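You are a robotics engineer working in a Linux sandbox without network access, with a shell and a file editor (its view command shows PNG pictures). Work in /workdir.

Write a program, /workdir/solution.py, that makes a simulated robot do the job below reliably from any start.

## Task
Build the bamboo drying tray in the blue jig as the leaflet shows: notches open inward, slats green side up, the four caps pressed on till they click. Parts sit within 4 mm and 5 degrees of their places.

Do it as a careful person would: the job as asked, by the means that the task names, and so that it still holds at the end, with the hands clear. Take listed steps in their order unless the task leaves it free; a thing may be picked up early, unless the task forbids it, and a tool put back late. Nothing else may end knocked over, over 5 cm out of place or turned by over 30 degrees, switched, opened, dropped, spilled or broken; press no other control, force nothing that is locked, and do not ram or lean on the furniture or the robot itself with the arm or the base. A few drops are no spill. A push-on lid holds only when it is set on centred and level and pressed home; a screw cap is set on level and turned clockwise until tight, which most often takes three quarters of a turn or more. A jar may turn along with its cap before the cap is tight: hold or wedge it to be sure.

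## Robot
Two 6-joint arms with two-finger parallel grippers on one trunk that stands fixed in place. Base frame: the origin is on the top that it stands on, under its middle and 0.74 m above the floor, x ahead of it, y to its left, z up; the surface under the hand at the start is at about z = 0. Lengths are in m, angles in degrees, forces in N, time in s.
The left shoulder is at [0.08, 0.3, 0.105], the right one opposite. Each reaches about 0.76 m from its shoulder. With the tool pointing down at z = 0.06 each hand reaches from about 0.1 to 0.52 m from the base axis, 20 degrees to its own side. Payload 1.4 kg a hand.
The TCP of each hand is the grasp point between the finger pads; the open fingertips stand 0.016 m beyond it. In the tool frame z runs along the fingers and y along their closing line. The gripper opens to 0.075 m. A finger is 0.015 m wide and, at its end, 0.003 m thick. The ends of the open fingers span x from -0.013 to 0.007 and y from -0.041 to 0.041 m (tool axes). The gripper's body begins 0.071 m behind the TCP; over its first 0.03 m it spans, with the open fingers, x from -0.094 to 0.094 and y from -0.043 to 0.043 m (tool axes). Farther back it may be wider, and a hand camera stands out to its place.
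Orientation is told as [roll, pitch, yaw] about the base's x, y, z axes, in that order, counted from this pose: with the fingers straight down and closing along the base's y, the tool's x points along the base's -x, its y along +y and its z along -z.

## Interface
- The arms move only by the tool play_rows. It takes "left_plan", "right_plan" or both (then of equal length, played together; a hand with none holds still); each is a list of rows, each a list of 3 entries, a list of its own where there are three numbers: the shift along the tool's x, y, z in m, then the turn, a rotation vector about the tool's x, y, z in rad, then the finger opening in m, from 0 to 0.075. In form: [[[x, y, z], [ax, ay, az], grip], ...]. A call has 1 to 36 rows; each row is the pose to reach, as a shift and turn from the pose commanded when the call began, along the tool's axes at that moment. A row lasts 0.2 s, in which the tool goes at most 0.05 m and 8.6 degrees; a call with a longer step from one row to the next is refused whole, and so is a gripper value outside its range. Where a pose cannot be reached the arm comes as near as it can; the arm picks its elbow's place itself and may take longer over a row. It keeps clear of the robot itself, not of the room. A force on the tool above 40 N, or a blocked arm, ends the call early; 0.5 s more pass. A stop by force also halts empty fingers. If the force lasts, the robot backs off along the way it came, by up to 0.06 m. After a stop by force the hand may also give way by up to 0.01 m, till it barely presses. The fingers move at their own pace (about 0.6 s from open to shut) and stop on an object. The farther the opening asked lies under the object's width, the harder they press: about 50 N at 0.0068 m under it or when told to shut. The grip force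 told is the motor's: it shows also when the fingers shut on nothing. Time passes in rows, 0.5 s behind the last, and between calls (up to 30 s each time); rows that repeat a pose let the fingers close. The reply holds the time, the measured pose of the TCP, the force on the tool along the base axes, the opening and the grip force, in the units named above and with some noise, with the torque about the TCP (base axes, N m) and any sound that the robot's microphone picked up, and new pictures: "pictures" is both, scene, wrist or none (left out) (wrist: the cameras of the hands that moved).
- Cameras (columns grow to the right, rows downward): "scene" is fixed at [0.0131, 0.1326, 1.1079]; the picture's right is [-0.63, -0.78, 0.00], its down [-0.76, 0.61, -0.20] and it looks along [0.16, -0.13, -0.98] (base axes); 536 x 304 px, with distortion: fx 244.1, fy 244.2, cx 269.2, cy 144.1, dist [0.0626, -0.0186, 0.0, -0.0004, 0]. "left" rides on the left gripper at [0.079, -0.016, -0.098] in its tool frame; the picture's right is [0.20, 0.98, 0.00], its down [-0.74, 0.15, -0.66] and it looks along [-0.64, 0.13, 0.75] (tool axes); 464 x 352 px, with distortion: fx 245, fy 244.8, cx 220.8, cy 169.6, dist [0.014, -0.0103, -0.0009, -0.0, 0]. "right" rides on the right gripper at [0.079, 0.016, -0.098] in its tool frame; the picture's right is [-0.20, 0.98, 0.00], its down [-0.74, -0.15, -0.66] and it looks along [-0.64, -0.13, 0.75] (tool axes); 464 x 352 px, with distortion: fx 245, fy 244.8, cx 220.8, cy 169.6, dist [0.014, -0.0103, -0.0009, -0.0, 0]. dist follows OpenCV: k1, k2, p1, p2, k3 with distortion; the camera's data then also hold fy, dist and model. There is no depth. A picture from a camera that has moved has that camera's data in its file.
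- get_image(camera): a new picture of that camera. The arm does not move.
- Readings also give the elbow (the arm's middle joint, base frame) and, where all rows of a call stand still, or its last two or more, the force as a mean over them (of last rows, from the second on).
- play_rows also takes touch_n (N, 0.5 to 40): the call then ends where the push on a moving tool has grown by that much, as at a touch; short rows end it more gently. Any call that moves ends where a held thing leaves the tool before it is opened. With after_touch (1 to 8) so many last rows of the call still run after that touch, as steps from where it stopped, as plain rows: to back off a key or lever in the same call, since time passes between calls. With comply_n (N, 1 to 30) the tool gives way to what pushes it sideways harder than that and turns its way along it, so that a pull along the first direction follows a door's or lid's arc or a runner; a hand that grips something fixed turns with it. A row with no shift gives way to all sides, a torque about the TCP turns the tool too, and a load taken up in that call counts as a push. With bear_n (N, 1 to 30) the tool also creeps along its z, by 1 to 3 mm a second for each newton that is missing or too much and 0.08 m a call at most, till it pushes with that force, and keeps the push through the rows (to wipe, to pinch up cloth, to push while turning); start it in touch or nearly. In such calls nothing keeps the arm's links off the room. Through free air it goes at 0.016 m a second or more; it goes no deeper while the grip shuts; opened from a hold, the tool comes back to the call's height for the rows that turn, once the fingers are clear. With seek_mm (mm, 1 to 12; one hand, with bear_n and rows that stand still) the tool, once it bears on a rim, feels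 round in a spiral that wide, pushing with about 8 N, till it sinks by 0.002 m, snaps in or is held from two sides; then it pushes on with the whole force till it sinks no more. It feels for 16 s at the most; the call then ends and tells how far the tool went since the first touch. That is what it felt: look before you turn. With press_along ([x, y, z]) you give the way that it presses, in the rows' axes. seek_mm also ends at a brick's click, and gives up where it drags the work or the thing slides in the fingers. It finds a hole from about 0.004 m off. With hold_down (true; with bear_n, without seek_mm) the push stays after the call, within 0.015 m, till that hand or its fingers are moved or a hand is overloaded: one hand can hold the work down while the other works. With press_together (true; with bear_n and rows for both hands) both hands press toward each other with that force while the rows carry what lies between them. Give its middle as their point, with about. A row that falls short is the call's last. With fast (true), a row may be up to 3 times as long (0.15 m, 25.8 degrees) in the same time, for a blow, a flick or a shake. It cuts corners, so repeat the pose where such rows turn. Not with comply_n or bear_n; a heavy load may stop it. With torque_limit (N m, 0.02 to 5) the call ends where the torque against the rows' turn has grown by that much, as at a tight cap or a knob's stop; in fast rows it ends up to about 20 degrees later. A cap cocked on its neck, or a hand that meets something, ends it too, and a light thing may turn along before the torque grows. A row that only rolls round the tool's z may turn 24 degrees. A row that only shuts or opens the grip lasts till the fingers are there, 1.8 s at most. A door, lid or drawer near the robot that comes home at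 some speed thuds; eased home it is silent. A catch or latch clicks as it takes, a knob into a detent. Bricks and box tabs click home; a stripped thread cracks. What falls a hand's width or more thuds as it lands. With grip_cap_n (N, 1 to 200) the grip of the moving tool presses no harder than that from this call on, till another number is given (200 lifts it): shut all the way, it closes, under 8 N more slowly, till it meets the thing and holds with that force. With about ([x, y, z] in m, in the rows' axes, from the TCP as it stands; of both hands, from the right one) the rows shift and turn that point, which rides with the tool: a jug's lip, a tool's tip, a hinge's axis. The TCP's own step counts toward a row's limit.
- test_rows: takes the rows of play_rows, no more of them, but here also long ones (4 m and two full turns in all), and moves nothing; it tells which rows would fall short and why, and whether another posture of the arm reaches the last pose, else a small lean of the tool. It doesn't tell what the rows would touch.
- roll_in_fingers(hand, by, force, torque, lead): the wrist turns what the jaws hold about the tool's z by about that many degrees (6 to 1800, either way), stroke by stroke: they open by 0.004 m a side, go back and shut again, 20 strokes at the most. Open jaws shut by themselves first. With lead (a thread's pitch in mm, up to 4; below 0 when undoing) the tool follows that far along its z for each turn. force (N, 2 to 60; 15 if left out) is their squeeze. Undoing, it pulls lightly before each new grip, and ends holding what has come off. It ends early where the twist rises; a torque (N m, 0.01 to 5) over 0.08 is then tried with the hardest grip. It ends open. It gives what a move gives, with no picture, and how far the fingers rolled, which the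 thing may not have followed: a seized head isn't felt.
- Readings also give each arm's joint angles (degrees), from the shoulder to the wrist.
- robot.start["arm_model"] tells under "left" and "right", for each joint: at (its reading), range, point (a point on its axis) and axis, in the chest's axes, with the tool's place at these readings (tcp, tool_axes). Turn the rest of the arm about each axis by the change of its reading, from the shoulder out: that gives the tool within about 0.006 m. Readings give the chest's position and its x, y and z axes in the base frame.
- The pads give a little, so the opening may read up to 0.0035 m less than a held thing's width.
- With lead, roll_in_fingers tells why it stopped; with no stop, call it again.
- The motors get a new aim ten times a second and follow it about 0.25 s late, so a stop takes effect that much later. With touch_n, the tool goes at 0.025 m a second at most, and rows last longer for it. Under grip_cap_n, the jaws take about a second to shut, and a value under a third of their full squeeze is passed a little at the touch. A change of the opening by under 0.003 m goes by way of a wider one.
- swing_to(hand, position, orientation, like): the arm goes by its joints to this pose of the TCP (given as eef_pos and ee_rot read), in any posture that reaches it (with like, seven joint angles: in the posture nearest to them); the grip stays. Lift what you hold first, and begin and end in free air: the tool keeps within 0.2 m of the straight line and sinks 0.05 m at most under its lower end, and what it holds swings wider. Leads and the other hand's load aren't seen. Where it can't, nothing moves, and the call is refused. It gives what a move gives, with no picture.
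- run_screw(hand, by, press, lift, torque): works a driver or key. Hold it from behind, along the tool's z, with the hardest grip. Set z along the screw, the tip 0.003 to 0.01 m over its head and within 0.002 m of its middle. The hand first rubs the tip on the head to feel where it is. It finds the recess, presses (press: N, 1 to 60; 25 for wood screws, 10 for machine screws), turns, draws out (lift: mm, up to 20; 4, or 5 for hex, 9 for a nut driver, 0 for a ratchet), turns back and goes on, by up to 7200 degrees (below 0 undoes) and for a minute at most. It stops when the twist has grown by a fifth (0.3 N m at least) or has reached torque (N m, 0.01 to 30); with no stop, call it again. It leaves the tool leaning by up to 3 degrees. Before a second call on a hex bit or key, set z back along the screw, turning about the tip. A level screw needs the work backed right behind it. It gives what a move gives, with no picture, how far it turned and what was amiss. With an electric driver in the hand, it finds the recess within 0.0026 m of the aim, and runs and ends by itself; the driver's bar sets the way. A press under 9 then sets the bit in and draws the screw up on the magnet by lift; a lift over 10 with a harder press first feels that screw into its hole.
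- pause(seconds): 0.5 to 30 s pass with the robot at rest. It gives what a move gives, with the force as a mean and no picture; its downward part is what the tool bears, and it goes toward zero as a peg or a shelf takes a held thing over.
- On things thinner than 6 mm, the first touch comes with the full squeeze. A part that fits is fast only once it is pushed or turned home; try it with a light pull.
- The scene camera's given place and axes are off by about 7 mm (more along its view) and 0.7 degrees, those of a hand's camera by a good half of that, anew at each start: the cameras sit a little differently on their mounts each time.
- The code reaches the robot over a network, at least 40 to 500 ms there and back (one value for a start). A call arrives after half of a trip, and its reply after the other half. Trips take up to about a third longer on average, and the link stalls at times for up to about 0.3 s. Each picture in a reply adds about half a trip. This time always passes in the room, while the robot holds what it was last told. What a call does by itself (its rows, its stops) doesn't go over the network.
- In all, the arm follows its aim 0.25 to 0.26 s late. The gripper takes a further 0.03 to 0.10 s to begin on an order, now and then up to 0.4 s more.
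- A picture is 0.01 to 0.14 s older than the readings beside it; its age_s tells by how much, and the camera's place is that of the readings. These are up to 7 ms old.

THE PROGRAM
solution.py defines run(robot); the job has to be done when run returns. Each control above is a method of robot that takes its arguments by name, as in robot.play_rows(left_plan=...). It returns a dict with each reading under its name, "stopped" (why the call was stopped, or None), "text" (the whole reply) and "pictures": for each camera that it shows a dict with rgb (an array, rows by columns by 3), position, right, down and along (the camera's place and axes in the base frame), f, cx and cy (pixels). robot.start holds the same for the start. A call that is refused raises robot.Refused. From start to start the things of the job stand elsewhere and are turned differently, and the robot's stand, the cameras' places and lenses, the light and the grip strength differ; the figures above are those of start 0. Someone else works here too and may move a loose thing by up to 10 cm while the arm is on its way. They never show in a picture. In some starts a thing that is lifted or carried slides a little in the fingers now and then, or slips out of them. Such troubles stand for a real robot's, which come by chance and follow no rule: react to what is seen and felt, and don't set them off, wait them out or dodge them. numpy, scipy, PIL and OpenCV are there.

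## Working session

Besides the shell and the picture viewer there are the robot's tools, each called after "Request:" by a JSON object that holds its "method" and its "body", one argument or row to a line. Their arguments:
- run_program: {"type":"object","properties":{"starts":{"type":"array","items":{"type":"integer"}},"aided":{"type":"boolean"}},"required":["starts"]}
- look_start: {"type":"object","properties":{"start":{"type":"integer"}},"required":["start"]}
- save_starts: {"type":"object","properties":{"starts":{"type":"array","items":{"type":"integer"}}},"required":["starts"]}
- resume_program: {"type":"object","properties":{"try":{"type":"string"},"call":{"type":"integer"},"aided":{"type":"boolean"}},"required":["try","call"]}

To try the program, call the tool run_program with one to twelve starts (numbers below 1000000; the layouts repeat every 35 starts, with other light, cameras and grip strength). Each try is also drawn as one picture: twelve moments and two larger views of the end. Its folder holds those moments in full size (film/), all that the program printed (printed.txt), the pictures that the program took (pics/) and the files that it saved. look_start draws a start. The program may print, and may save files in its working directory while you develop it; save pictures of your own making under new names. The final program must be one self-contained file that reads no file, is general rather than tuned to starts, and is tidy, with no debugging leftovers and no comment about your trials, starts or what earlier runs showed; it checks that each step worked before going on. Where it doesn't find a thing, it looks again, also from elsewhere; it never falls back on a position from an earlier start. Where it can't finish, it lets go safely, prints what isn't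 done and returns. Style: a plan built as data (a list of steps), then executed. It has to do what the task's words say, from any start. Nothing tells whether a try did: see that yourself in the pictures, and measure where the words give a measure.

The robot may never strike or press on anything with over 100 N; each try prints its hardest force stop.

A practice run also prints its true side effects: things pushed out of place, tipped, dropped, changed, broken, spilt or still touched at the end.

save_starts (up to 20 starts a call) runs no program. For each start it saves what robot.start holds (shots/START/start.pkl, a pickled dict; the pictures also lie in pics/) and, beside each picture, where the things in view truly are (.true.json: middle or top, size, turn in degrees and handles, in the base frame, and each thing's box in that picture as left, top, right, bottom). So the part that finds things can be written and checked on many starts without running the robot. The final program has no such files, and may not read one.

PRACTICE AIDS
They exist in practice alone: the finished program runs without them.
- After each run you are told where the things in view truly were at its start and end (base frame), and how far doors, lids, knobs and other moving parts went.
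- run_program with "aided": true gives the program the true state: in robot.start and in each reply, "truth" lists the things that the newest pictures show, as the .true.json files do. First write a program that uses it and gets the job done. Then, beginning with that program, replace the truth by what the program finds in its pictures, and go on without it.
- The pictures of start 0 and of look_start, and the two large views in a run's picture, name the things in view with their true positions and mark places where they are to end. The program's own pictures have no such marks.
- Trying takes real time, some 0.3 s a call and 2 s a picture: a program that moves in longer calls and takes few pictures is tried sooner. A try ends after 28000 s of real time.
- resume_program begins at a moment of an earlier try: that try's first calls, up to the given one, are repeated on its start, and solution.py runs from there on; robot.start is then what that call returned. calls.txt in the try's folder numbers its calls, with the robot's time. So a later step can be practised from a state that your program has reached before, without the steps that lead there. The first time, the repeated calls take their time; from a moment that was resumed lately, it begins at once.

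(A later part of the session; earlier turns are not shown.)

```bash
cd /workdir && ls -la . src dev && wc -l src/*.py && cat src/a_geometry.py src/b_shapes.py
```

```text
.:
total 48
drwxr-xr-x 10 agent agent 4096 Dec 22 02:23 .
drwxr-xr-x 22 root  root  4096 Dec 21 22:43 ..
drwx------  3 agent agent 4096 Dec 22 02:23 .config
drwxr-xr-x  3 agent agent 4096 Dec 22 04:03 dev
drwxr-xr-x  2 agent agent 4096 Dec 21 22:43 pics
drwxr-xr-x 23 agent agent 4096 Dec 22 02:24 runs
drwxr-xr-x 37 agent agent 4096 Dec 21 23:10 shots
-rw-r--r--  1 agent agent  145 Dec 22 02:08 solution.py
drwxr-xr-x  2 agent agent 4096 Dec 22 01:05 src
drwxr-xr-x  3 agent agent 4096 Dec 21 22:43 start0
drwxr-xr-x  4 agent agent 4096 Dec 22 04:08 tmp

dev:
total 1779352
drwxr-xr-x  3 agent agent      4096 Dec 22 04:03 .
drwxr-xr-x 10 agent agent      4096 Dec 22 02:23 ..
drwxr-xr-x  2 agent agent      4096 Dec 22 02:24 __pycache__
-rw-r--r--  1 agent agent      2302 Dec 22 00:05 aik.py
-rw-r--r--  1 agent agent      2123 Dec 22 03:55 at.py
-rw-r--r--  1 agent agent      1358 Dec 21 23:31 cal1.py
-rw-r--r--  1 agent agent      3017 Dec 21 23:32 cal2.py
-rw-r--r--  1 agent agent 533882137 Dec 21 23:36 cal3.pkl
-rw-r--r--  1 agent agent      2675 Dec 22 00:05 cal3.py
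-rw-r--r--  1 agent agent 621024176 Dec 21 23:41 cal4.pkl
-rw-r--r--  1 agent agent      5019 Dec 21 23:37 cal4.py
-rw-r--r--  1 agent agent      1447 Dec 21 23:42 cal5.py
-rw-r--r--  1 agent agent      1985 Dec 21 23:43 cal6.py
-rw-r--r--  1 agent agent 666819160 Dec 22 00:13 cal7.pkl
-rw-r--r--  1 agent agent       268 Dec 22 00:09 cal7.py
-rw-r--r--  1 agent agent     86460 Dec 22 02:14 core.py
-rw-r--r--  1 agent agent      1996 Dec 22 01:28 exp1.py
-rw-r--r--  1 agent agent      4147 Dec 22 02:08 fake.py
-rw-r--r--  1 agent agent       930 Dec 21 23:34 finger.pkl
-rw-r--r--  1 agent agent       578 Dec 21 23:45 fr.py
-rw-r--r--  1 agent agent       602 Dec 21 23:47 fr2.py
-rw-r--r--  1 agent agent      1785 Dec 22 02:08 harness.py
-rw-r--r--  1 agent agent      2735 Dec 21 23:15 kin.py
-rw-r--r--  1 agent agent       233 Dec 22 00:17 make.py
-rw-r--r--  1 agent agent       934 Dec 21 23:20 mont.py
-rw-r--r--  1 agent agent      1105 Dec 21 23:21 ov0.py
-rw-r--r--  1 agent agent       484 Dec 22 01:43 p1.py
-rw-r--r--  1 agent agent      1064 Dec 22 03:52 pics.py
-rw-r--r--  1 agent agent       966 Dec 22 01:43 plot.py
-rw-r--r--  1 agent agent       796 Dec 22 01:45 q1.py
-rw-r--r--  1 agent agent       410 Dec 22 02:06 q2.py
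-rw-r--r--  1 agent agent      1169 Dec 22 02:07 q3.py
-rw-r--r--  1 agent agent       835 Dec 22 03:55 q4.py
-rw-r--r--  1 agent agent       733 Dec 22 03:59 q5.py
-rw-r--r--  1 agent agent       487 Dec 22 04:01 q6.py
-rw-r--r--  1 agent agent      1441 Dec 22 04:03 q7.py
-rw-r--r--  1 agent agent       929 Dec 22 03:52 raw.py
-rw-r--r--  1 agent agent       723 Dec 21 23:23 rect.py
-rw-r--r--  1 agent agent       631 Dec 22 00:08 rect2.py
-rw-r--r--  1 agent agent       829 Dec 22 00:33 replay.py
-rw-r--r--  1 agent agent       905 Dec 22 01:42 rm.py
-rw-r--r--  1 agent agent      3607 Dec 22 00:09 shapes.py
-rw-r--r--  1 agent agent       755 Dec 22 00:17 show.py
-rw-r--r--  1 agent agent      1467 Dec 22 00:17 t1.py
-rw-r--r--  1 agent agent      1045 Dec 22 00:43 t2.py
-rw-r--r--  1 agent agent       832 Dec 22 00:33 t3.py
-rw-r--r--  1 agent agent      2699 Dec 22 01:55 t4.py
-rw-r--r--  1 agent agent       411 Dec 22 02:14 t5.py
-rw-r--r--  1 agent agent       496 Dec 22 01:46 v1.py
-rw-r--r--  1 agent agent       622 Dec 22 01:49 v2.py
-rw-r--r--  1 agent agent      1078 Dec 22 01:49 v3.py
-rw-r--r--  1 agent agent      1376 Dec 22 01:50 v4.py
-rw-r--r--  1 agent agent      9253 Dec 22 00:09 vis.py
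-rw-r--r--  1 agent agent       145 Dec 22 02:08 wrap.py

src:
total 112
drwxr-xr-x  2 agent agent  4096 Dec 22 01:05 .
drwxr-xr-x 10 agent agent  4096 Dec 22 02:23 ..
-rw-r--r--  1 agent agent  5696 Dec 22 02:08 a_geometry.py
-rw-r--r--  1 agent agent  5480 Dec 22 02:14 b_shapes.py
-rw-r--r--  1 agent agent 10598 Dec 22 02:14 c_picture.py
-rw-r--r--  1 agent agent  9797 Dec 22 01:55 d_belief.py
-rw-r--r--  1 agent agent  7893 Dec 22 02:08 e_chart.py
-rw-r--r--  1 agent agent 13221 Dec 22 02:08 f_room.py
-rw-r--r--  1 agent agent  7340 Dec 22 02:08 g_hand.py
-rw-r--r--  1 agent agent 12487 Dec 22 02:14 h_eyes.py
-rw-r--r--  1 agent agent 13948 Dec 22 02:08 i_job.py
  136 src/a_geometry.py
  103 src/b_shapes.py
  178 src/c_picture.py
  220 src/d_belief.py
  142 src/e_chart.py
  243 src/f_room.py
  151 src/g_hand.py
  244 src/h_eyes.py
  285 src/i_job.py
 1702 total
"""Builds the bamboo drying tray in the blue jig.

Everything is reckoned in the jig's frame: origin on the table under its middle, x along the battens,
y along the rails.  One Kalman filter holds the poses of the parts and the errors of both arms and their
cameras; each picture corrects it by fitting the edges of the known shapes.  The job is a list of steps
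(make_plan), each of which is carried out, looked at, and done again if it did not work.
"""
from contextlib import suppress
from dataclasses import dataclass
from itertools import product

import cv2
import numpy as np
from scipy.linalg import block_diag
from scipy.spatial import ConvexHull
from scipy.spatial.transform import Rotation

MM, DEG = 0.001, np.pi / 180
UP = np.array([0.0, 0.0, 1.0])
TOOL_DOWN = np.diag([-1.0, 1.0, -1.0])


# ---------------------------------------------------------------- poses

def turn(vector):
    return cv2.Rodrigues(np.asarray(vector, float))[0]


def pose(position=(0, 0, 0), axes=np.eye(3)):
    T = np.eye(4)
    T[:3, :3], T[:3, 3] = axes, position
    return T


def flat(x, y, yaw, z=0.0):
    return pose((x, y, z), turn((0, 0, yaw)))


HALF_TURN = flat(0, 0, np.pi)


def inverse(T):
    return pose(-T[:3, :3].T @ T[:3, 3], T[:3, :3].T)


def apply(T, points):
    return np.asarray(points) @ np.swapaxes(T[..., :3, :3], -1, -2) + T[..., None, :3, 3]


def nudged(T, step):
    """The pose shifted by step[:3] and turned about its own origin by step[3:]."""
    return pose(T[:3, 3] + step[:3], turn(step[3:]) @ T[:3, :3])


def step_to(A, B):
    return np.r_[B[:3, 3] - A[:3, 3], Rotation.from_matrix(B[:3, :3] @ A[:3, :3].T).as_rotvec()]


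def raised(T, height):
    return pose((0, 0, height)) @ T


def yaw_of(T):
    return np.arctan2(T[1, 0], T[0, 0])


def levelled(T, z):
    return flat(T[0, 3], T[1, 3], yaw_of(T), z)


def twists(origin, axes=np.eye(3)):
    """Columns: the twists, about the world's origin, of shifts along and turns about these axes."""
    return np.block([[axes, np.cross(origin, axes.T).T], [np.zeros((3, 3)), axes]])


def spread(*deviations):
    return np.diag(np.hstack(deviations) ** 2)


# ---------------------------------------------------------------- the arm's kinematics (base frame)

SHOULDER = {"left": np.array([0.06, 0.3, 0.105]), "right": np.array([0.06, -0.3, 0.105])}
OFFSET, UPPER_ARM, FOREARM, WRIST, BEND = 0.02, 0.2641, 0.2522, 0.0739, 13.75 * DEG
TCP_FROM_WRIST = np.array([0.0439, 0.0, 0.1663])
TRUNK = np.array([[0, 0, 0], [0, 0, 0.08], [-0.15, 0, 0.7]])
LIMITS = np.array([[-148, 148], [-88, 118], [2, 175], [-88, 88], [-88, 88], [-118, 118]]) * DEG


def forward(side, q):
    """The tool's pose at these joint angles, with a point on and the direction of each joint's axis."""
    out, across = np.array([np.cos(q[0]), np.sin(q[0]), 0]), np.array([-np.sin(q[0]), np.cos(q[0]), 0])
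    upper, fore, link, x0 = (out * np.sin(a) + UP * np.cos(a) for a in
                             (q[1], q[1] + q[2] - BEND, q[1:4].sum(), q[1:4].sum() + np.pi / 2))
    points = np.cumsum([SHOULDER[side], OFFSET * out, UPPER_ARM * upper, FOREARM * fore, WRIST * link, 0 * UP], 0)
    z = link * np.cos(q[4]) + across * np.sin(q[4])
    y0 = across * np.cos(q[4]) - link * np.sin(q[4])
    axes = np.array([x0 * np.cos(q[5]) + y0 * np.sin(q[5]), y0 * np.cos(q[5]) - x0 * np.sin(q[5]), z]).T
    return pose(points[5] + axes @ TCP_FROM_WRIST, axes), points, np.array([UP, across, across, across, -x0, z])


def joints_for(side, T):
    """Joint angles for tool poses, and how far the elbow stays bent (below zero: out of reach)."""
    x, z = T[..., :3, 0], T[..., :3, 2]
    wrist = T[..., :3, 3] - T[..., :3, :3] @ TCP_FROM_WRIST - SHOULDER[side]
    swing = np.arctan2(wrist[..., 1], wrist[..., 0])
    c, s = np.cos(swing), np.sin(swing)
    pitch = np.arctan2(c * z[..., 0] + s * z[..., 1], z[..., 2]) % (2 * np.pi)
    r = np.hypot(wrist[..., 0], wrist[..., 1]) - OFFSET - WRIST * np.sin(pitch)
    h = wrist[..., 2] - WRIST * np.cos(pitch)
    k = (r * r + h * h - UPPER_ARM ** 2 - FOREARM ** 2) / (2 * UPPER_ARM * FOREARM)
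    elbow = np.arccos(np.clip(k, -1, 1))
    lift = np.arctan2(r, h) - np.arctan2(FOREARM * np.sin(elbow), UPPER_ARM + FOREARM * np.cos(elbow))
    x0 = np.stack([c * np.cos(pitch), s * np.cos(pitch), -np.sin(pitch)], -1)
    lean = np.arcsin(np.clip(c * z[..., 1] - s * z[..., 0], -1, 1))
    roll = np.arctan2((np.cross(x0, x) * z).sum(-1), (x0 * x).sum(-1))
    q = np.stack([swing, lift, elbow + BEND, pitch - lift - elbow - BEND, lean, roll], -1)
    return q, np.where(k < 1, elbow, 1 - k)


def body_gap(side, q, T):
    """The room to spare between arm and trunk, hand and upper arm, and hand and the other arm when parked."""
    foot, out = SHOULDER[side], np.stack([np.cos(q[..., 0]), np.sin(q[..., 0]), 0 * q[..., 0]], -1)
    reach = OFFSET + UPPER_ARM * np.sin(q[..., 1]) + FOREARM * np.sin(q[..., 1] + q[..., 2] - BEND)
    reach = reach + WRIST * np.maximum(np.sin(q[..., 1:4].sum(-1)), 0)
    nearest = foot + np.minimum(np.maximum(-out @ foot, 0), reach)[..., None] * out
    gaps = [np.linalg.norm(nearest[..., :2], axis=-1) - 0.11]
    upper = out * np.sin(q[..., 1:2]) + UP * np.cos(q[..., 1:2])
    camera, palm = np.moveaxis(apply(T, [[0.079, 0, -0.098], [-0.02, 0, -0.09]]), -2, 0)
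    for point, least in ((camera, 0.082), (palm, 0.105)):
        point = np.maximum(point - foot - OFFSET * out, [-9, -9, 0])
        along = np.maximum((point * upper).sum(-1, keepdims=True), 0)
        gaps.append(np.linalg.norm(point - along * upper, axis=-1) - least)
    gaps.append(np.hypot(np.maximum(palm[..., 0] - 0.27, 0), palm[..., 1] + foot[1]) - 0.18)
    return np.minimum.reduce(gaps)


# ---------------------------------------------------------------- shapes

TABLE, BLUE, BROWN, WOOD, GREEN, PITH, HOLE, HAND = range(8)
# Colours as (log brightness, red against green, yellow against blue).
PAINT = np.array([[0, 0, 0], [0.2, -0.41, -0.58], [-0.08, 0.14, 0.17], [0.47, -0.02, 0.18], [0.39, -0.21, 0.36],
                  [0.5, -0.01, 0.12], [-0.9, 0.08, 0.25], [-0.55, -0.16, -0.25]]) + [4.55, 0.22, 0.34]
PIN_X, PIN_Y, PITCH = 0.072, 0.132, 0.027
JIG_TOP, BATTEN_TOP, NOTCH_FLOOR, PIN_TOP = 0.012, 0.014, 0.010, 0.055
SIZE = {"jig": (0.204, 0.31, 0.012), "batten": (0.18, 0.024, 0.014), "rail": (0.29, 0.022, 0.018),
        "strip": (0.29, 0.022, 0.009), "slat": (0.156, 0.013, 0.010), "cap": (0.018, 0.018, 0.019)}
COUNT = {"jig": 1, "batten": 2, "rail": 2, "slat": 9, "strip": 2, "cap": 4}
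TOP_PAINT = {"jig": BLUE, "batten": BROWN, "rail": WOOD, "strip": BROWN, "slat": GREEN, "cap": WOOD}


class Solid:
    """The convex hull of some points, in one colour."""

    def __init__(self, points, paint):
        points = np.asarray(points, float)
        hull = ConvexHull(points)
        _, first, face = np.unique(hull.equations.round(6), axis=0, return_index=True, return_inverse=True)
        face = face.ravel()
        self.paint, self.corners, self.planes = paint, points[hull.vertices], hull.equations[first]
        self.edges = [(*points[np.delete(hull.simplices[i], k)], *self.planes[[face[i], face[j]], :3])
                      for (i, k), j in np.ndenumerate(hull.neighbors) if j > i and face[i] != face[j]]


class Shape:
    """Solids, with samples along their edges: point, step to the next, and the normals of both faces."""

    def __init__(self, solids):
        self.solids, rows = solids, []
        for a, b, n1, n2 in (edge for solid in solids for edge in solid.edges):
            length = np.linalg.norm(b - a)
            count = int(max(length / (1.5 * MM), length > 0.4 * MM))
            rows += [np.r_[a + (b - a) * (i + 0.5) / count, (b - a) / count, n1, n2] for i in range(count)]
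        self.samples = np.array(rows)
        low, high = solids[0].corners.min(0) + [MM, MM, 0], solids[0].corners.max(0) - [MM, MM, 0]
        self.inside = np.random.default_rng(0).uniform([*low[:2], high[2]], high, (400, 3))


def box(x, y, z, paint, chamfer=0.0):
    x, y = sorted(x), sorted(y)
    levels = (z[0], 0), (z[1] - chamfer, 0), (z[1], chamfer)
    return Solid([(u, v, h) for h, cut in levels for u in (x[0] + cut, x[1] - cut) for v in y], paint)


def bar(half_length, half_width, bottom, top, paint):
    return box((-half_length, half_length), (-half_width, half_width), (bottom, top), paint)


def tapered(levels, paint):
    """Levels: half length, half width and height."""
    return Solid([(u * x, v * y, z) for x, y, z in levels for u in (-1, 1) for v in (-1, 1)], paint)


def lathe(x, profile, paint):
    angles = np.arange(20) * np.pi / 10
    return Solid([(x + r * np.cos(a), r * np.sin(a), z) for r, z in profile for a in angles], paint)


def part_shapes():
    """Each part about the middle of its underside, lying along x; a rail's notches open toward +y."""
    def holes(top):
        return [lathe(x, [(0.0039, top - MM), (0.0039, top + 2e-5)], HOLE) for x in (-PIN_Y, PIN_Y)]

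    teeth = [box((max((k - 5) * PITCH + 0.0071, -0.123), min((k - 4) * PITCH - 0.0071, 0.123)), (-0.007, 0.011),
                 (0.0102, 0.0183), WOOD, chamfer=0.0018) for k in range(10)]
    wall = box((-0.123, 0.123), (-0.011, -0.007), (0.0102, 0.0183), WOOD)
    pins = [lathe(x, [(0.003, BATTEN_TOP), (0.003, 0.052), (0.0022, PIN_TOP)], WOOD) for x in (-PIN_X, PIN_X)]
    pockets = []
    for s, y in product((-1, 1), (-PIN_Y, PIN_Y)):
        pockets.append(box((s * 0.0921, s * 0.0997), (y - 0.0204, y + 0.0204), (JIG_TOP, 0.0182), BLUE))
        pockets += [box((s * 0.0605, s * 0.0921), (y + t * 0.0128, y + t * 0.0204), (JIG_TOP, 0.0182), BLUE)
                    for t in (-1, 1)]
    return {"jig": Shape([bar(0.1017, 0.1548, 0, JIG_TOP, BLUE)] + pockets),
            "batten": Shape([bar(0.0897, 0.0118, 0, BATTEN_TOP, BROWN)] + pins),
            "rail": Shape([bar(0.1449, 0.011, 0, 0.0102, WOOD), wall] + teeth + holes(0.0102)),
            "strip": Shape([bar(0.1448, 0.0109, 0, 0.0092, BROWN)] + holes(0.0092)),
            "slat": Shape([tapered([(0.0781, 0.0062, 0), (0.0781, 0.0065, 0.0088)], PITH),
                           tapered([(0.0781, 0.0065, 0.0088), (0.0765, 0.003, 0.0099)], GREEN)]),
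            "cap": Shape([lathe(0, [(0.0089, 0), (0.0089, 0.0165), (0.0075, 0.0187)], WOOD)])}


# A finger's sections in the tool frame: z, its span in x, its inner and outer face from the jaw.
FINGER = np.array([[14.9, -5.7, 6.5, -0.3, 2.4], [-12, -29.4, 7, 0.6, 6.9],
                   [-53.2, -66.9, 5.1, 3.4, 25.8], [-63, -80, 5.1, 3.4, 24.5]]) * MM


def finger_shape(sign, has_plate):
    solids = [Solid([(x, sign * y, s[0]) for s in FINGER[k:k + 2] for x in s[1:3] for y in s[3:]], HAND)
              for k in range(3)]
    if has_plate:
        return Shape(solids + [box((-0.02, 0.005), (-sign * 0.0342, sign * 0.0255), (-0.085, -0.0623), HAND)])
    return Shape(solids + [box((-0.09, 0), (sign * 0.002, sign * 0.0255), (-0.085, -0.0625), HAND)])


SHAPES = part_shapes()
FINGERS = {"left": (finger_shape(1, True), finger_shape(-1, False)),
           "right": (finger_shape(1, False), finger_shape(-1, True))}
PALM = Shape([box((-0.07, 0.002), (-0.042, 0.042), (-0.15, -0.069), HAND)])
```

```bash
cd /workdir && cat src/c_picture.py src/d_belief.py
```

```text
# ---------------------------------------------------------------- pictures

def colours(rgb):
    return np.log(rgb + 6.0) @ np.array([[0.3, 0.5, 0.2], [1, -1, 0], [0.5, 0.5, -1]]).T


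class Picture:
    """A picture with its lens and the place of its camera."""

    def __init__(self, data):
        self.image = cv2.GaussianBlur(np.asarray(data["rgb"], np.float32), (0, 0), 0.5)
        self.size = np.array(self.image.shape[1::-1])
        self.focal = np.array([data["f"], data.get("fy", data["f"])])
        self.centre = np.array([data["cx"], data["cy"]])
        self.lens = np.array(data.get("dist", np.zeros(5)), float)
        u, _, v = np.linalg.svd(np.array([data["right"], data["down"], data["along"]], float).T)
        self.pose = pose(data["position"], u @ v)
        self.tint = np.zeros(3)

    def distort(self, x):
        k1, k2, p1, p2, k3 = self.lens
        a, b = x[..., :1], x[..., 1:]
        r2 = np.minimum(a * a + b * b, 2.5)
        skew = np.concatenate([2 * p1 * a * b + p2 * (r2 + 2 * a * a), p1 * (r2 + 2 * b * b) + 2 * p2 * a * b], -1)
        return x * (1 + r2 * (k1 + r2 * (k2 + r2 * k3))) + skew

    def local(self, points):
        return (points - self.pose[:3, 3]) @ self.pose[:3, :3]

    def pixels(self, local):
        return self.distort(local[..., :2] / np.maximum(local[..., 2:], 1e-3)) * self.focal + self.centre

    def rays(self, pixels):
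        x = seen = (pixels - self.centre) / self.focal
        for _ in range(5):
            x = x + seen - self.distort(x)
        return np.concatenate([x, np.ones_like(x[..., :1])], -1)

    def sample(self, pixels):
        return cv2.remap(self.image, pixels.astype(np.float32), None, cv2.INTER_LINEAR, borderMode=cv2.BORDER_REPLICATE)

    def cast(self, bodies, rays):
        """What each ray meets: the inverse of its depth, its paint, its normal's z and the body's number."""
        to_camera, axes = inverse(self.pose), self.pose[:3, :3]
        near = np.maximum(-(rays @ axes[2]) / self.pose[2, 3], 0)
        paint, facing, who = np.full(len(rays), TABLE), np.ones(len(rays)), np.full(len(rays), -1)
        x, y = rays[:, 0].copy(), rays[:, 1].copy()
        for number, (shape, T) in enumerate(bodies):
            M = to_camera @ T
            for solid in shape.solids:
                corners = apply(M, solid.corners)
                if corners[:, 2].max() < 0.01:
                    continue
                i = np.arange(len(rays))
                if corners[:, 2].min() > 0.01:
                    outline = corners[:, :2] / corners[:, 2:]
                    low, high = outline.min(0), outline.max(0)
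                    i = i[(x > low[0]) & (x < high[0]) & (y > low[1]) & (y < high[1])]
                normals = solid.planes[:, :3] @ M[:3, :3].T
                reach = normals @ M[:3, 3] - solid.planes[:, 3]
                front = reach < 0
                if not len(i) or not front.any():
                    continue
                crossing = rays[i] @ (normals / reach[:, None]).T
                entry = crossing[:, front].min(1)
                hit = (entry > crossing[:, ~front].max(1)) & (entry > near[i] - 1e-9)
                i = i[hit]
                near[i], paint[i], who[i] = entry[hit], solid.paint, number
                facing[i] = (normals[front] @ axes[2])[crossing[hit][:, front].argmin(1)]
        return near, paint, facing, who

    def balance(self, bodies):
        """Estimates the colour cast from what ought to be in view."""
        pixels = np.mgrid[6:self.size[0]:12, 6:self.size[1]:12].reshape(2, -1).T.astype(float)
        near, paint, _, _ = self.cast(bodies, self.rays(pixels))
        off = colours(self.sample(pixels[None])[0]) - PAINT[paint]
        usable = (paint != HAND) & (near > np.median(near[paint != HAND]) * 0.7)
        for width in (0.35, 0.2, 0.12):
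            close = usable & (np.abs(off - self.tint)[:, 1:].max(1) < width)
            if close.sum() > 15:
                self.tint = np.median(off[close], 0)

    def shows(self, bodies, number):
        """Where this body would change the picture's colour: the share that does have its colour."""
        shape, T = bodies[number]
        pixels = self.pixels(self.local(apply(T, shape.inside)))
        pixels = pixels[((pixels > 0) & (pixels < self.size - 1)).all(1)]
        if not len(pixels):
            return 0.0
        rays, seen = self.rays(pixels), colours(self.sample(pixels[None])[0]) - self.tint
        new, old = (PAINT[self.cast(some, rays)[1], 1:] for some in (bodies, bodies[:number] + bodies[number + 1:]))
        changed = np.linalg.norm(new - old, axis=1) > 0.12
        agrees = np.linalg.norm(seen[:, 1:] - new, axis=1) < np.linalg.norm(seen[:, 1:] - old, axis=1)
        return (agrees & changed).sum() / (changed.sum() + 10)


class Edges:
    """Samples of the edges that some bodies ought to show, and the like edges that the picture has nearby."""

    def __init__(self, picture, bodies, wanted):
        self.picture = picture
        rows = np.vstack([self.outline(number, *bodies[number]) for number in wanted])
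        body, local, normal = rows[:, 0].astype(int), rows[:, 4:7], rows[:, 9:]
        rays, aside = local / local[:, 2:], np.c_[normal / picture.focal, np.zeros(len(rows))]
        probes = picture.cast(bodies, np.vstack([rays + s * aside for s in (-0.25, 0.25, -1.6, 1.6)]))
        near, paint, facing, who = (a.reshape(4, -1) for a in probes)
        depth = 1 / np.maximum(near, 1e-3)
        shade = 0.72 * (1 - np.abs(facing)) * (paint < HOLE) + 0.2 * (depth > local[:, 2] * 1.02 + 3 * MM)
        expected = PAINT[paint] - shade[..., None] * [1, 0, 0]
        contrast, flank_a, flank_b = np.linalg.norm((expected[[1, 2, 3]] - expected[[0, 0, 1]]) * [1, 3, 3], axis=2)
        own = (who[:2] == body).any(0) & (np.abs(depth[:2].min(0) - local[:, 2]) < 0.4 * MM + 0.012 * local[:, 2])
        finger = np.array([shape.solids[0].paint == HAND for shape, _ in bodies])[body]
        keep = own & (contrast > 0.17) & (flank_a + flank_b < 0.35 * contrast) & (local[:, 2] < 0.5)
        keep &= np.where(finger, rows[:, 3] > -0.0628, (paint != HAND).all(0))
        self.body, self.point, self.pixel, self.normal = body[keep], rows[keep, 1:4], rows[keep, 7:9], normal[keep]
        self.paint, self.expected = paint[:2, keep], expected[:2, keep]
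        self.place = self.quality = None

    def outline(self, number, shape, T):
        picture, samples = self.picture, shape.samples
        M = inverse(picture.pose) @ T
        local, to_eye = apply(M, samples[:, :3]), inverse(M)[:3, 3] - samples[:, :3]
        front1, front2 = (samples[:, 6:9] * to_eye).sum(1) > 0, (samples[:, 9:] * to_eye).sum(1) > 0
        sharp = (samples[:, 6:9] * samples[:, 9:]).sum(1) < 0.8
        pixel = picture.pixels(local)
        i = np.flatnonzero(((front1 != front2) | (front1 & front2 & sharp)) & (local[:, 2] > 0.03)
                           & (pixel > 3).all(1) & (pixel < picture.size - 4).all(1))
        along = picture.pixels(local[i] + samples[i, 3:6] @ M[:3, :3].T) - pixel[i]
        length = np.linalg.norm(along, axis=1) + 1e-9
        spaced = np.diff(np.floor(np.cumsum(np.minimum(length / 2.5, 1))), prepend=0) > 0
        i, along = i[spaced], along[spaced] / length[spaced, None]
        return np.c_[np.full(len(i), number), samples[i, :3], local[i], pixel[i], -along[:, 1], along[:, 0]]

    def search(self, reach):
        """Finds the best few edges across each sample, judged by the colours on their two sides."""
        offsets = np.arange(-reach - 3, reach + 3.01, 0.5)
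        line = self.pixel[:, None] + offsets[:, None] * self.normal[:, None]
        along = (self.normal[:, ::-1] * [1, -1])[:, None]
        rgb = sum(self.picture.sample(line + a * along) for a in (-1, 0, 1)) / 3
        slope = rgb[:, 7:-5] - rgb[:, 5:-7]
        grey = slope.mean(2, keepdims=True)
        strength = np.sqrt(grey[..., 0] ** 2 + 3 * ((slope - grey) ** 2).sum(2))
        sides = colours((rgb[:, 1:-11] + rgb[:, 3:-9]) / 2), colours((rgb[:, 9:-3] + rgb[:, 11:-1]) / 2)
        dim = [1 + 1200 * np.exp(-2 * side[..., 0]) for side in sides]
        wanted, found = (self.expected[1] - self.expected[0])[:, None], sides[1] - sides[0]
        lack = np.abs(wanted[..., 0]) - found[..., 0] * np.sign(wanted[..., 0])
        cost = (lack / np.where(lack > 0, 0.5, 1.5)) ** 2 + ((found - wanted)[..., 1:] ** 2).sum(2) / (
            (0.05 + 0.3 * np.linalg.norm(wanted[..., 1:], axis=2)) * np.maximum(*dim)) ** 2
        cost += 6 * ((self.paint[0] == self.paint[1])[:, None] & (found[..., 0] * wanted[..., 0] < 0))
        finger = (self.paint == HAND).any(0)
        cost[finger] = (np.minimum(found[..., 0] * np.sign(wanted[..., 0]) - 0.3, 0)[finger] / 0.3) ** 2
        for side, expected, paint, slack in zip(sides, self.expected, self.paint, dim):
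            off = (((side - self.picture.tint - expected[:, None])[..., 1:] / [0.09, 0.16]) ** 2).sum(2) / slack ** 2
            cost += np.minimum(off, np.select([paint == TABLE, paint == HOLE], [3 * ~finger, 2], 9)[:, None])
        peak = np.pad((strength[:, 1:-1] > strength[:, :-2]) & (strength[:, 1:-1] >= strength[:, 2:]), ((0, 0), (1, 1)))
        relative = strength / (rgb[:, 6:-6].mean(2) + 15)
        quality = peak * np.exp(-cost / 4) * relative ** 2 / (relative ** 2 + 0.06 ** 2)
        i, j = np.arange(len(quality))[:, None], np.argsort(-quality, axis=1)[:, :5].clip(1, quality.shape[1] - 2)
        a, b, c = strength[i, j - 1], strength[i, j], strength[i, j + 1]
        self.place = offsets[6:-6][j] + np.clip(0.25 * (a - c) / np.minimum(a - 2 * b + c, -1e-6), -0.5, 0.5)
        self.quality = quality[i, j]

    def measure(self, bodies):
        """How far each sample has moved across its edge (pixels), and how that changes with its body's twist."""
        T = np.array([T for _, T in bodies])[self.body]
        world = apply(T, self.point[:, None])[:, 0]
        local, scale = self.picture.local(world), self.normal * self.picture.focal
        gain = np.c_[scale, -(scale * local[:, :2]).sum(1) / local[:, 2]] / local[:, 2:] @ self.picture.pose[:3, :3].T
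        return ((self.picture.pixels(local) - self.pixel) * self.normal).sum(1), np.c_[gain, np.cross(world, gain)]

    def match(self, moved, blur):
        """The way to the matching edge, and how likely it is that there is one."""
        gap = self.place - moved[:, None]
        weight = self.quality * np.exp(-0.5 * (gap / blur[:, None]) ** 2)
        total = weight.sum(1)
        return (weight * gap).sum(1) / (total + 1e-12), total / (total + 0.04)


# ---------------------------------------------------------------- what is known: arms and parts in one filter

def tool_reading(reply, side):
    axes = Rotation.from_euler("xyz", reply[side + "_ee_rot"], degrees=True).as_matrix() @ TOOL_DOWN
    return pose(reply[side + "_eef_pos"], axes)


def on_table(shift, yaw):
    """The doubt about a part that lies flat on something known."""
    return spread(shift, shift, 0.05 * MM, 0.02 * DEG, 0.02 * DEG, yaw)


class Filter:
    def __init__(self):
        self.mean, self.cov = np.zeros(0), np.zeros((0, 0))

    def add(self, cov, mean=0.0):
        at = np.arange(len(cov)) + len(self.mean)
        self.mean, self.cov = np.r_[self.mean, np.zeros(len(cov)) + mean], block_diag(self.cov, cov)
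        return at

    def loosen(self, at, cov):
        self.cov[np.ix_(at, at)] += cov

    def reset(self, at, cov):
        self.mean[at] = self.cov[at] = self.cov[:, at] = 0
        self.loosen(at, cov)


class ArmModel:
    """Where an arm's tool and camera truly are, given its readings."""
    PLAY = 0.11 * DEG

    def __init__(self, state, start, side, base):
        self.state, self.side, self.anchor = state, side, base
        self.reading = tool_reading(start, side)
        self.q, self.opening = joints_for(side, self.reading)[0], start[side + "_gripper_width"]
        self.mount = inverse(self.reading) @ Picture(start["pictures"][side]).pose
        # The joints' zero errors are largely made up for in the usual posture.
        T, points, axes = forward(side, np.array([0, 25, 77, 78, 0, 0]) * DEG)
        tied = np.eye(12)
        tied[:3, 6:] = -base[:3, :3] @ np.cross(axes, T[:3, 3] - points).T
        doubt = spread(np.array([15, 15, 4]) * MM, np.array([0.5, 0.7, 1.5, 0.6, 0.8, 0.8, 2.7, 2.7, 2.2]) * DEG)
        self.base, self.zeros = np.split(state.add(tied @ doubt @ tied.T), 2)
        self.sag = state.add(spread(np.array([0, 1, 1, 2, 2, 0]) * DEG), np.array([0, 1, 1, 3.5, 1.5, 0]) * DEG)
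        self.play = state.add(spread([self.PLAY] * 6))
        self.seat = state.add(spread([4 * MM] * 3, [0.45 * DEG] * 3))

    def read(self, reply):
        self.reading, self.opening = tool_reading(reply, self.side), reply[self.side + "_gripper_width"]
        q = joints_for(self.side, self.reading)[0]
        travel, self.q, state = np.abs(q - self.q), q, self.state
        kept = np.exp(-travel / (1.5 * DEG))
        state.mean[self.play] *= kept
        state.cov[self.play] *= kept[:, None]
        state.cov[:, self.play] *= kept
        state.loosen(self.play, np.diag(self.PLAY ** 2 * (1 - kept ** 2)))
        state.loosen(self.zeros, np.diag((0.03 * DEG) ** 2 * travel))

    def levers(self, q):
        T, points, axes = forward(self.side, q)
        return -np.cross(axes, apply(T, [[0.035, 0, -0.11]]) - points)[:, 2]

    def joint_errors(self, q, x):
        return x[self.zeros] + x[self.play] + x[self.sag] * self.levers(q)

    def base_pose(self):
        return nudged(self.anchor, self.state.mean[self.base])

    def tool(self, x=None):
        """The tool's pose, and its twist for a change of each entry of the state."""
        x = self.state.mean if x is None else x
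        base = nudged(self.anchor, x[self.base])
        T, points, axes = forward(self.side, self.q + self.joint_errors(self.q, x))
        axes = axes @ base[:3, :3].T
        screws, change = np.c_[np.cross(apply(base, points), axes), axes].T, np.zeros((6, len(x)))
        change[:, self.base], change[:, self.sag] = twists(base[:3, 3]), screws * self.levers(self.q)
        change[:, self.zeros] = change[:, self.play] = screws
        return base @ T, change

    def camera(self, x):
        tool, change = self.tool(x)
        T = tool @ nudged(self.mount, x[self.seat])
        change[:, self.seat] = twists(T[:3, 3], tool[:3, :3])
        return T, change

    def joints(self, T):
        """The joint readings that put the tool at these poses, and the least room left to any limit."""
        T = inverse(self.base_pose()) @ T
        q, bent = joints_for(self.side, T)
        q = q - (self.joint_errors(q, self.state.mean) if q.ndim == 1 else self.state.mean[self.zeros])
        room = np.minimum(np.minimum(q - LIMITS[:, 0], LIMITS[:, 1] - q).min(-1), 4 * body_gap(self.side, q, T))
        return q, np.minimum(room, np.minimum(bent, q[..., 2] - BEND) - 10 * DEG)

    def tool_at(self, q):
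        return self.base_pose() @ forward(self.side, q + self.joint_errors(q, self.state.mean))[0]

    def bodies(self, tool):
        jaws = [tool @ pose((0, s * self.opening / 2, 0)) for s in (1, -1)]
        return [*zip(FINGERS[self.side], jaws), (PALM, tool)]


class Part:
    """A part's pose: in the jig's frame, or in the tool's frame while a hand holds it."""

    def __init__(self, state, kind):
        self.state, self.kind, self.at = state, kind, state.add(np.zeros((6, 6)))
        self.anchor = self.holder = self.slot = None
        self.failed = []

    def put(self, T, doubt, holder=None):
        self.anchor, self.holder = T, holder
        self.state.reset(self.at, doubt)

    def forget(self):
        self.slot = None
        self.put(None, np.zeros((6, 6)))

    def loosen(self, doubt):
        self.state.loosen(self.at, doubt)

    def doubt(self):
        return np.sqrt(np.diag(self.state.cov)[self.at])

    def own_pose(self, x=None):
        return nudged(self.anchor, (self.state.mean if x is None else x)[self.at])

    def placed(self, x, tool=None):
        frame, change = (tool or self.holder.tool(x)) if self.holder else (np.eye(4), np.zeros((6, len(x))))
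        T, change = frame @ self.own_pose(x), change.copy()
        change[:, self.at] = twists(T[:3, 3], frame[:3, :3])
        return T, change

    @property
    def pose(self):
        return self.placed(self.state.mean)[0]


@dataclass(eq=False)
class Fit:
    mean: np.ndarray
    cov: np.ndarray
    scores: dict
    overall: float

    def score(self, part):
        """The share of this part's edges that the picture shows."""
        score, count = self.scores.get(part, (0, 0))
        return score * count / (count + 2) if part else self.overall


class Belief:
    def __init__(self, start, base):
        self.state = Filter()
        self.arms = {side: ArmModel(self.state, start, side, base) for side in SHOULDER}
        self.stock = [Part(self.state, kind) for kind, count in COUNT.items() for _ in range(count)]
        self.stock[0].anchor = np.eye(4)

    @property
    def parts(self):
        """The parts whose places are known."""
        return [part for part in self.stock if part.anchor is not None]

    def missing(self, kind):
        return [part for part in self.stock if part.anchor is None and part.kind == kind]

    def view(self, arm, picture, x):
        """Puts the camera where the state says; gives the bodies, and how each moves against the camera."""
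        picture.pose, camera_change = arm.camera(x)
        tool = arm.tool(x)
        placed = [part.placed(x, tool if part.holder is arm else None) for part in self.parts]
        bodies = [(SHAPES[part.kind], T) for part, (T, _) in zip(self.parts, placed)] + arm.bodies(tool[0])
        return bodies, np.array([change for _, change in placed] + [tool[1]] * 3) - camera_change

    def fit(self, arm, picture, fingers=False):
        """Fits the state to a hand's picture, from coarse to fine.  Nothing is changed yet."""
        mean, cov, count = self.state.mean, self.state.cov, len(self.parts)
        wanted = (count, count + 1) if fingers else range(count)
        x, shrink = mean.copy(), 1.0
        bodies, changes = self.view(arm, picture, x)
        picture.balance(bodies)
        for _ in range(5):
            edges = Edges(picture, bodies, wanted)
            if len(edges.body) < 15:
                return Fit(mean, cov, {}, 0.0)
            moved, gain = edges.measure(bodies)
            relative = changes @ cov @ changes.transpose(0, 2, 1)
            doubt = np.sqrt(np.abs(np.einsum("ni,nij,nj->n", gain, relative[edges.body], gain)))
            widest = shrink * np.percentile(doubt, 97)
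            edges.search(int(np.clip(2.5 * widest + 2, 3, 60)))
            members = edges.body == np.arange(len(bodies))[:, None]
            for _ in range(5):
                blur = np.hypot(shrink * doubt, 0.7)
                gap, weight = edges.match(moved, blur)
                scores = members @ weight / np.maximum(members.sum(1), 1)
                trust = np.clip((scores - 0.15) / 0.25, 0, 1) * 0.3 / np.sqrt(1 + members.sum(1) / 200)
                weighted = gain * (weight * trust[edges.body] / blur ** 2)[:, None]
                info = (members @ (weighted[:, :, None] * gain[:, None]).reshape(-1, 36)).reshape(-1, 6, 6)
                stacked = changes.reshape(-1, len(x))
                info = stacked.T @ (info @ changes).reshape(-1, len(x))
                pull = stacked.T @ (members @ (weighted * gap[:, None])).ravel()
                after = np.linalg.solve(np.eye(len(x)) + cov @ info, cov)
                x = mean + after @ (pull + info @ (x - mean))
                bodies, changes = self.view(arm, picture, x)
                moved, gain = edges.measure(bodies)
                shrink *= 0.72
            if widest < 2.5:
                break
        weight = edges.match(moved, np.full(len(moved), 0.7))[1]
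        picture.bodies, picture.edges = bodies, edges
        scores = {part: (weight[seen].mean(), seen.sum()) for part, seen in zip(self.parts, members) if seen.any()}
        return Fit(x, (after + after.T) / 2, scores, weight.mean())

    def accept(self, fit):
        self.state.mean, self.state.cov = fit.mean.copy(), fit.cov.copy()
        for part in self.parts:
            part.anchor = part.own_pose()
            self.state.mean[part.at] = 0
```

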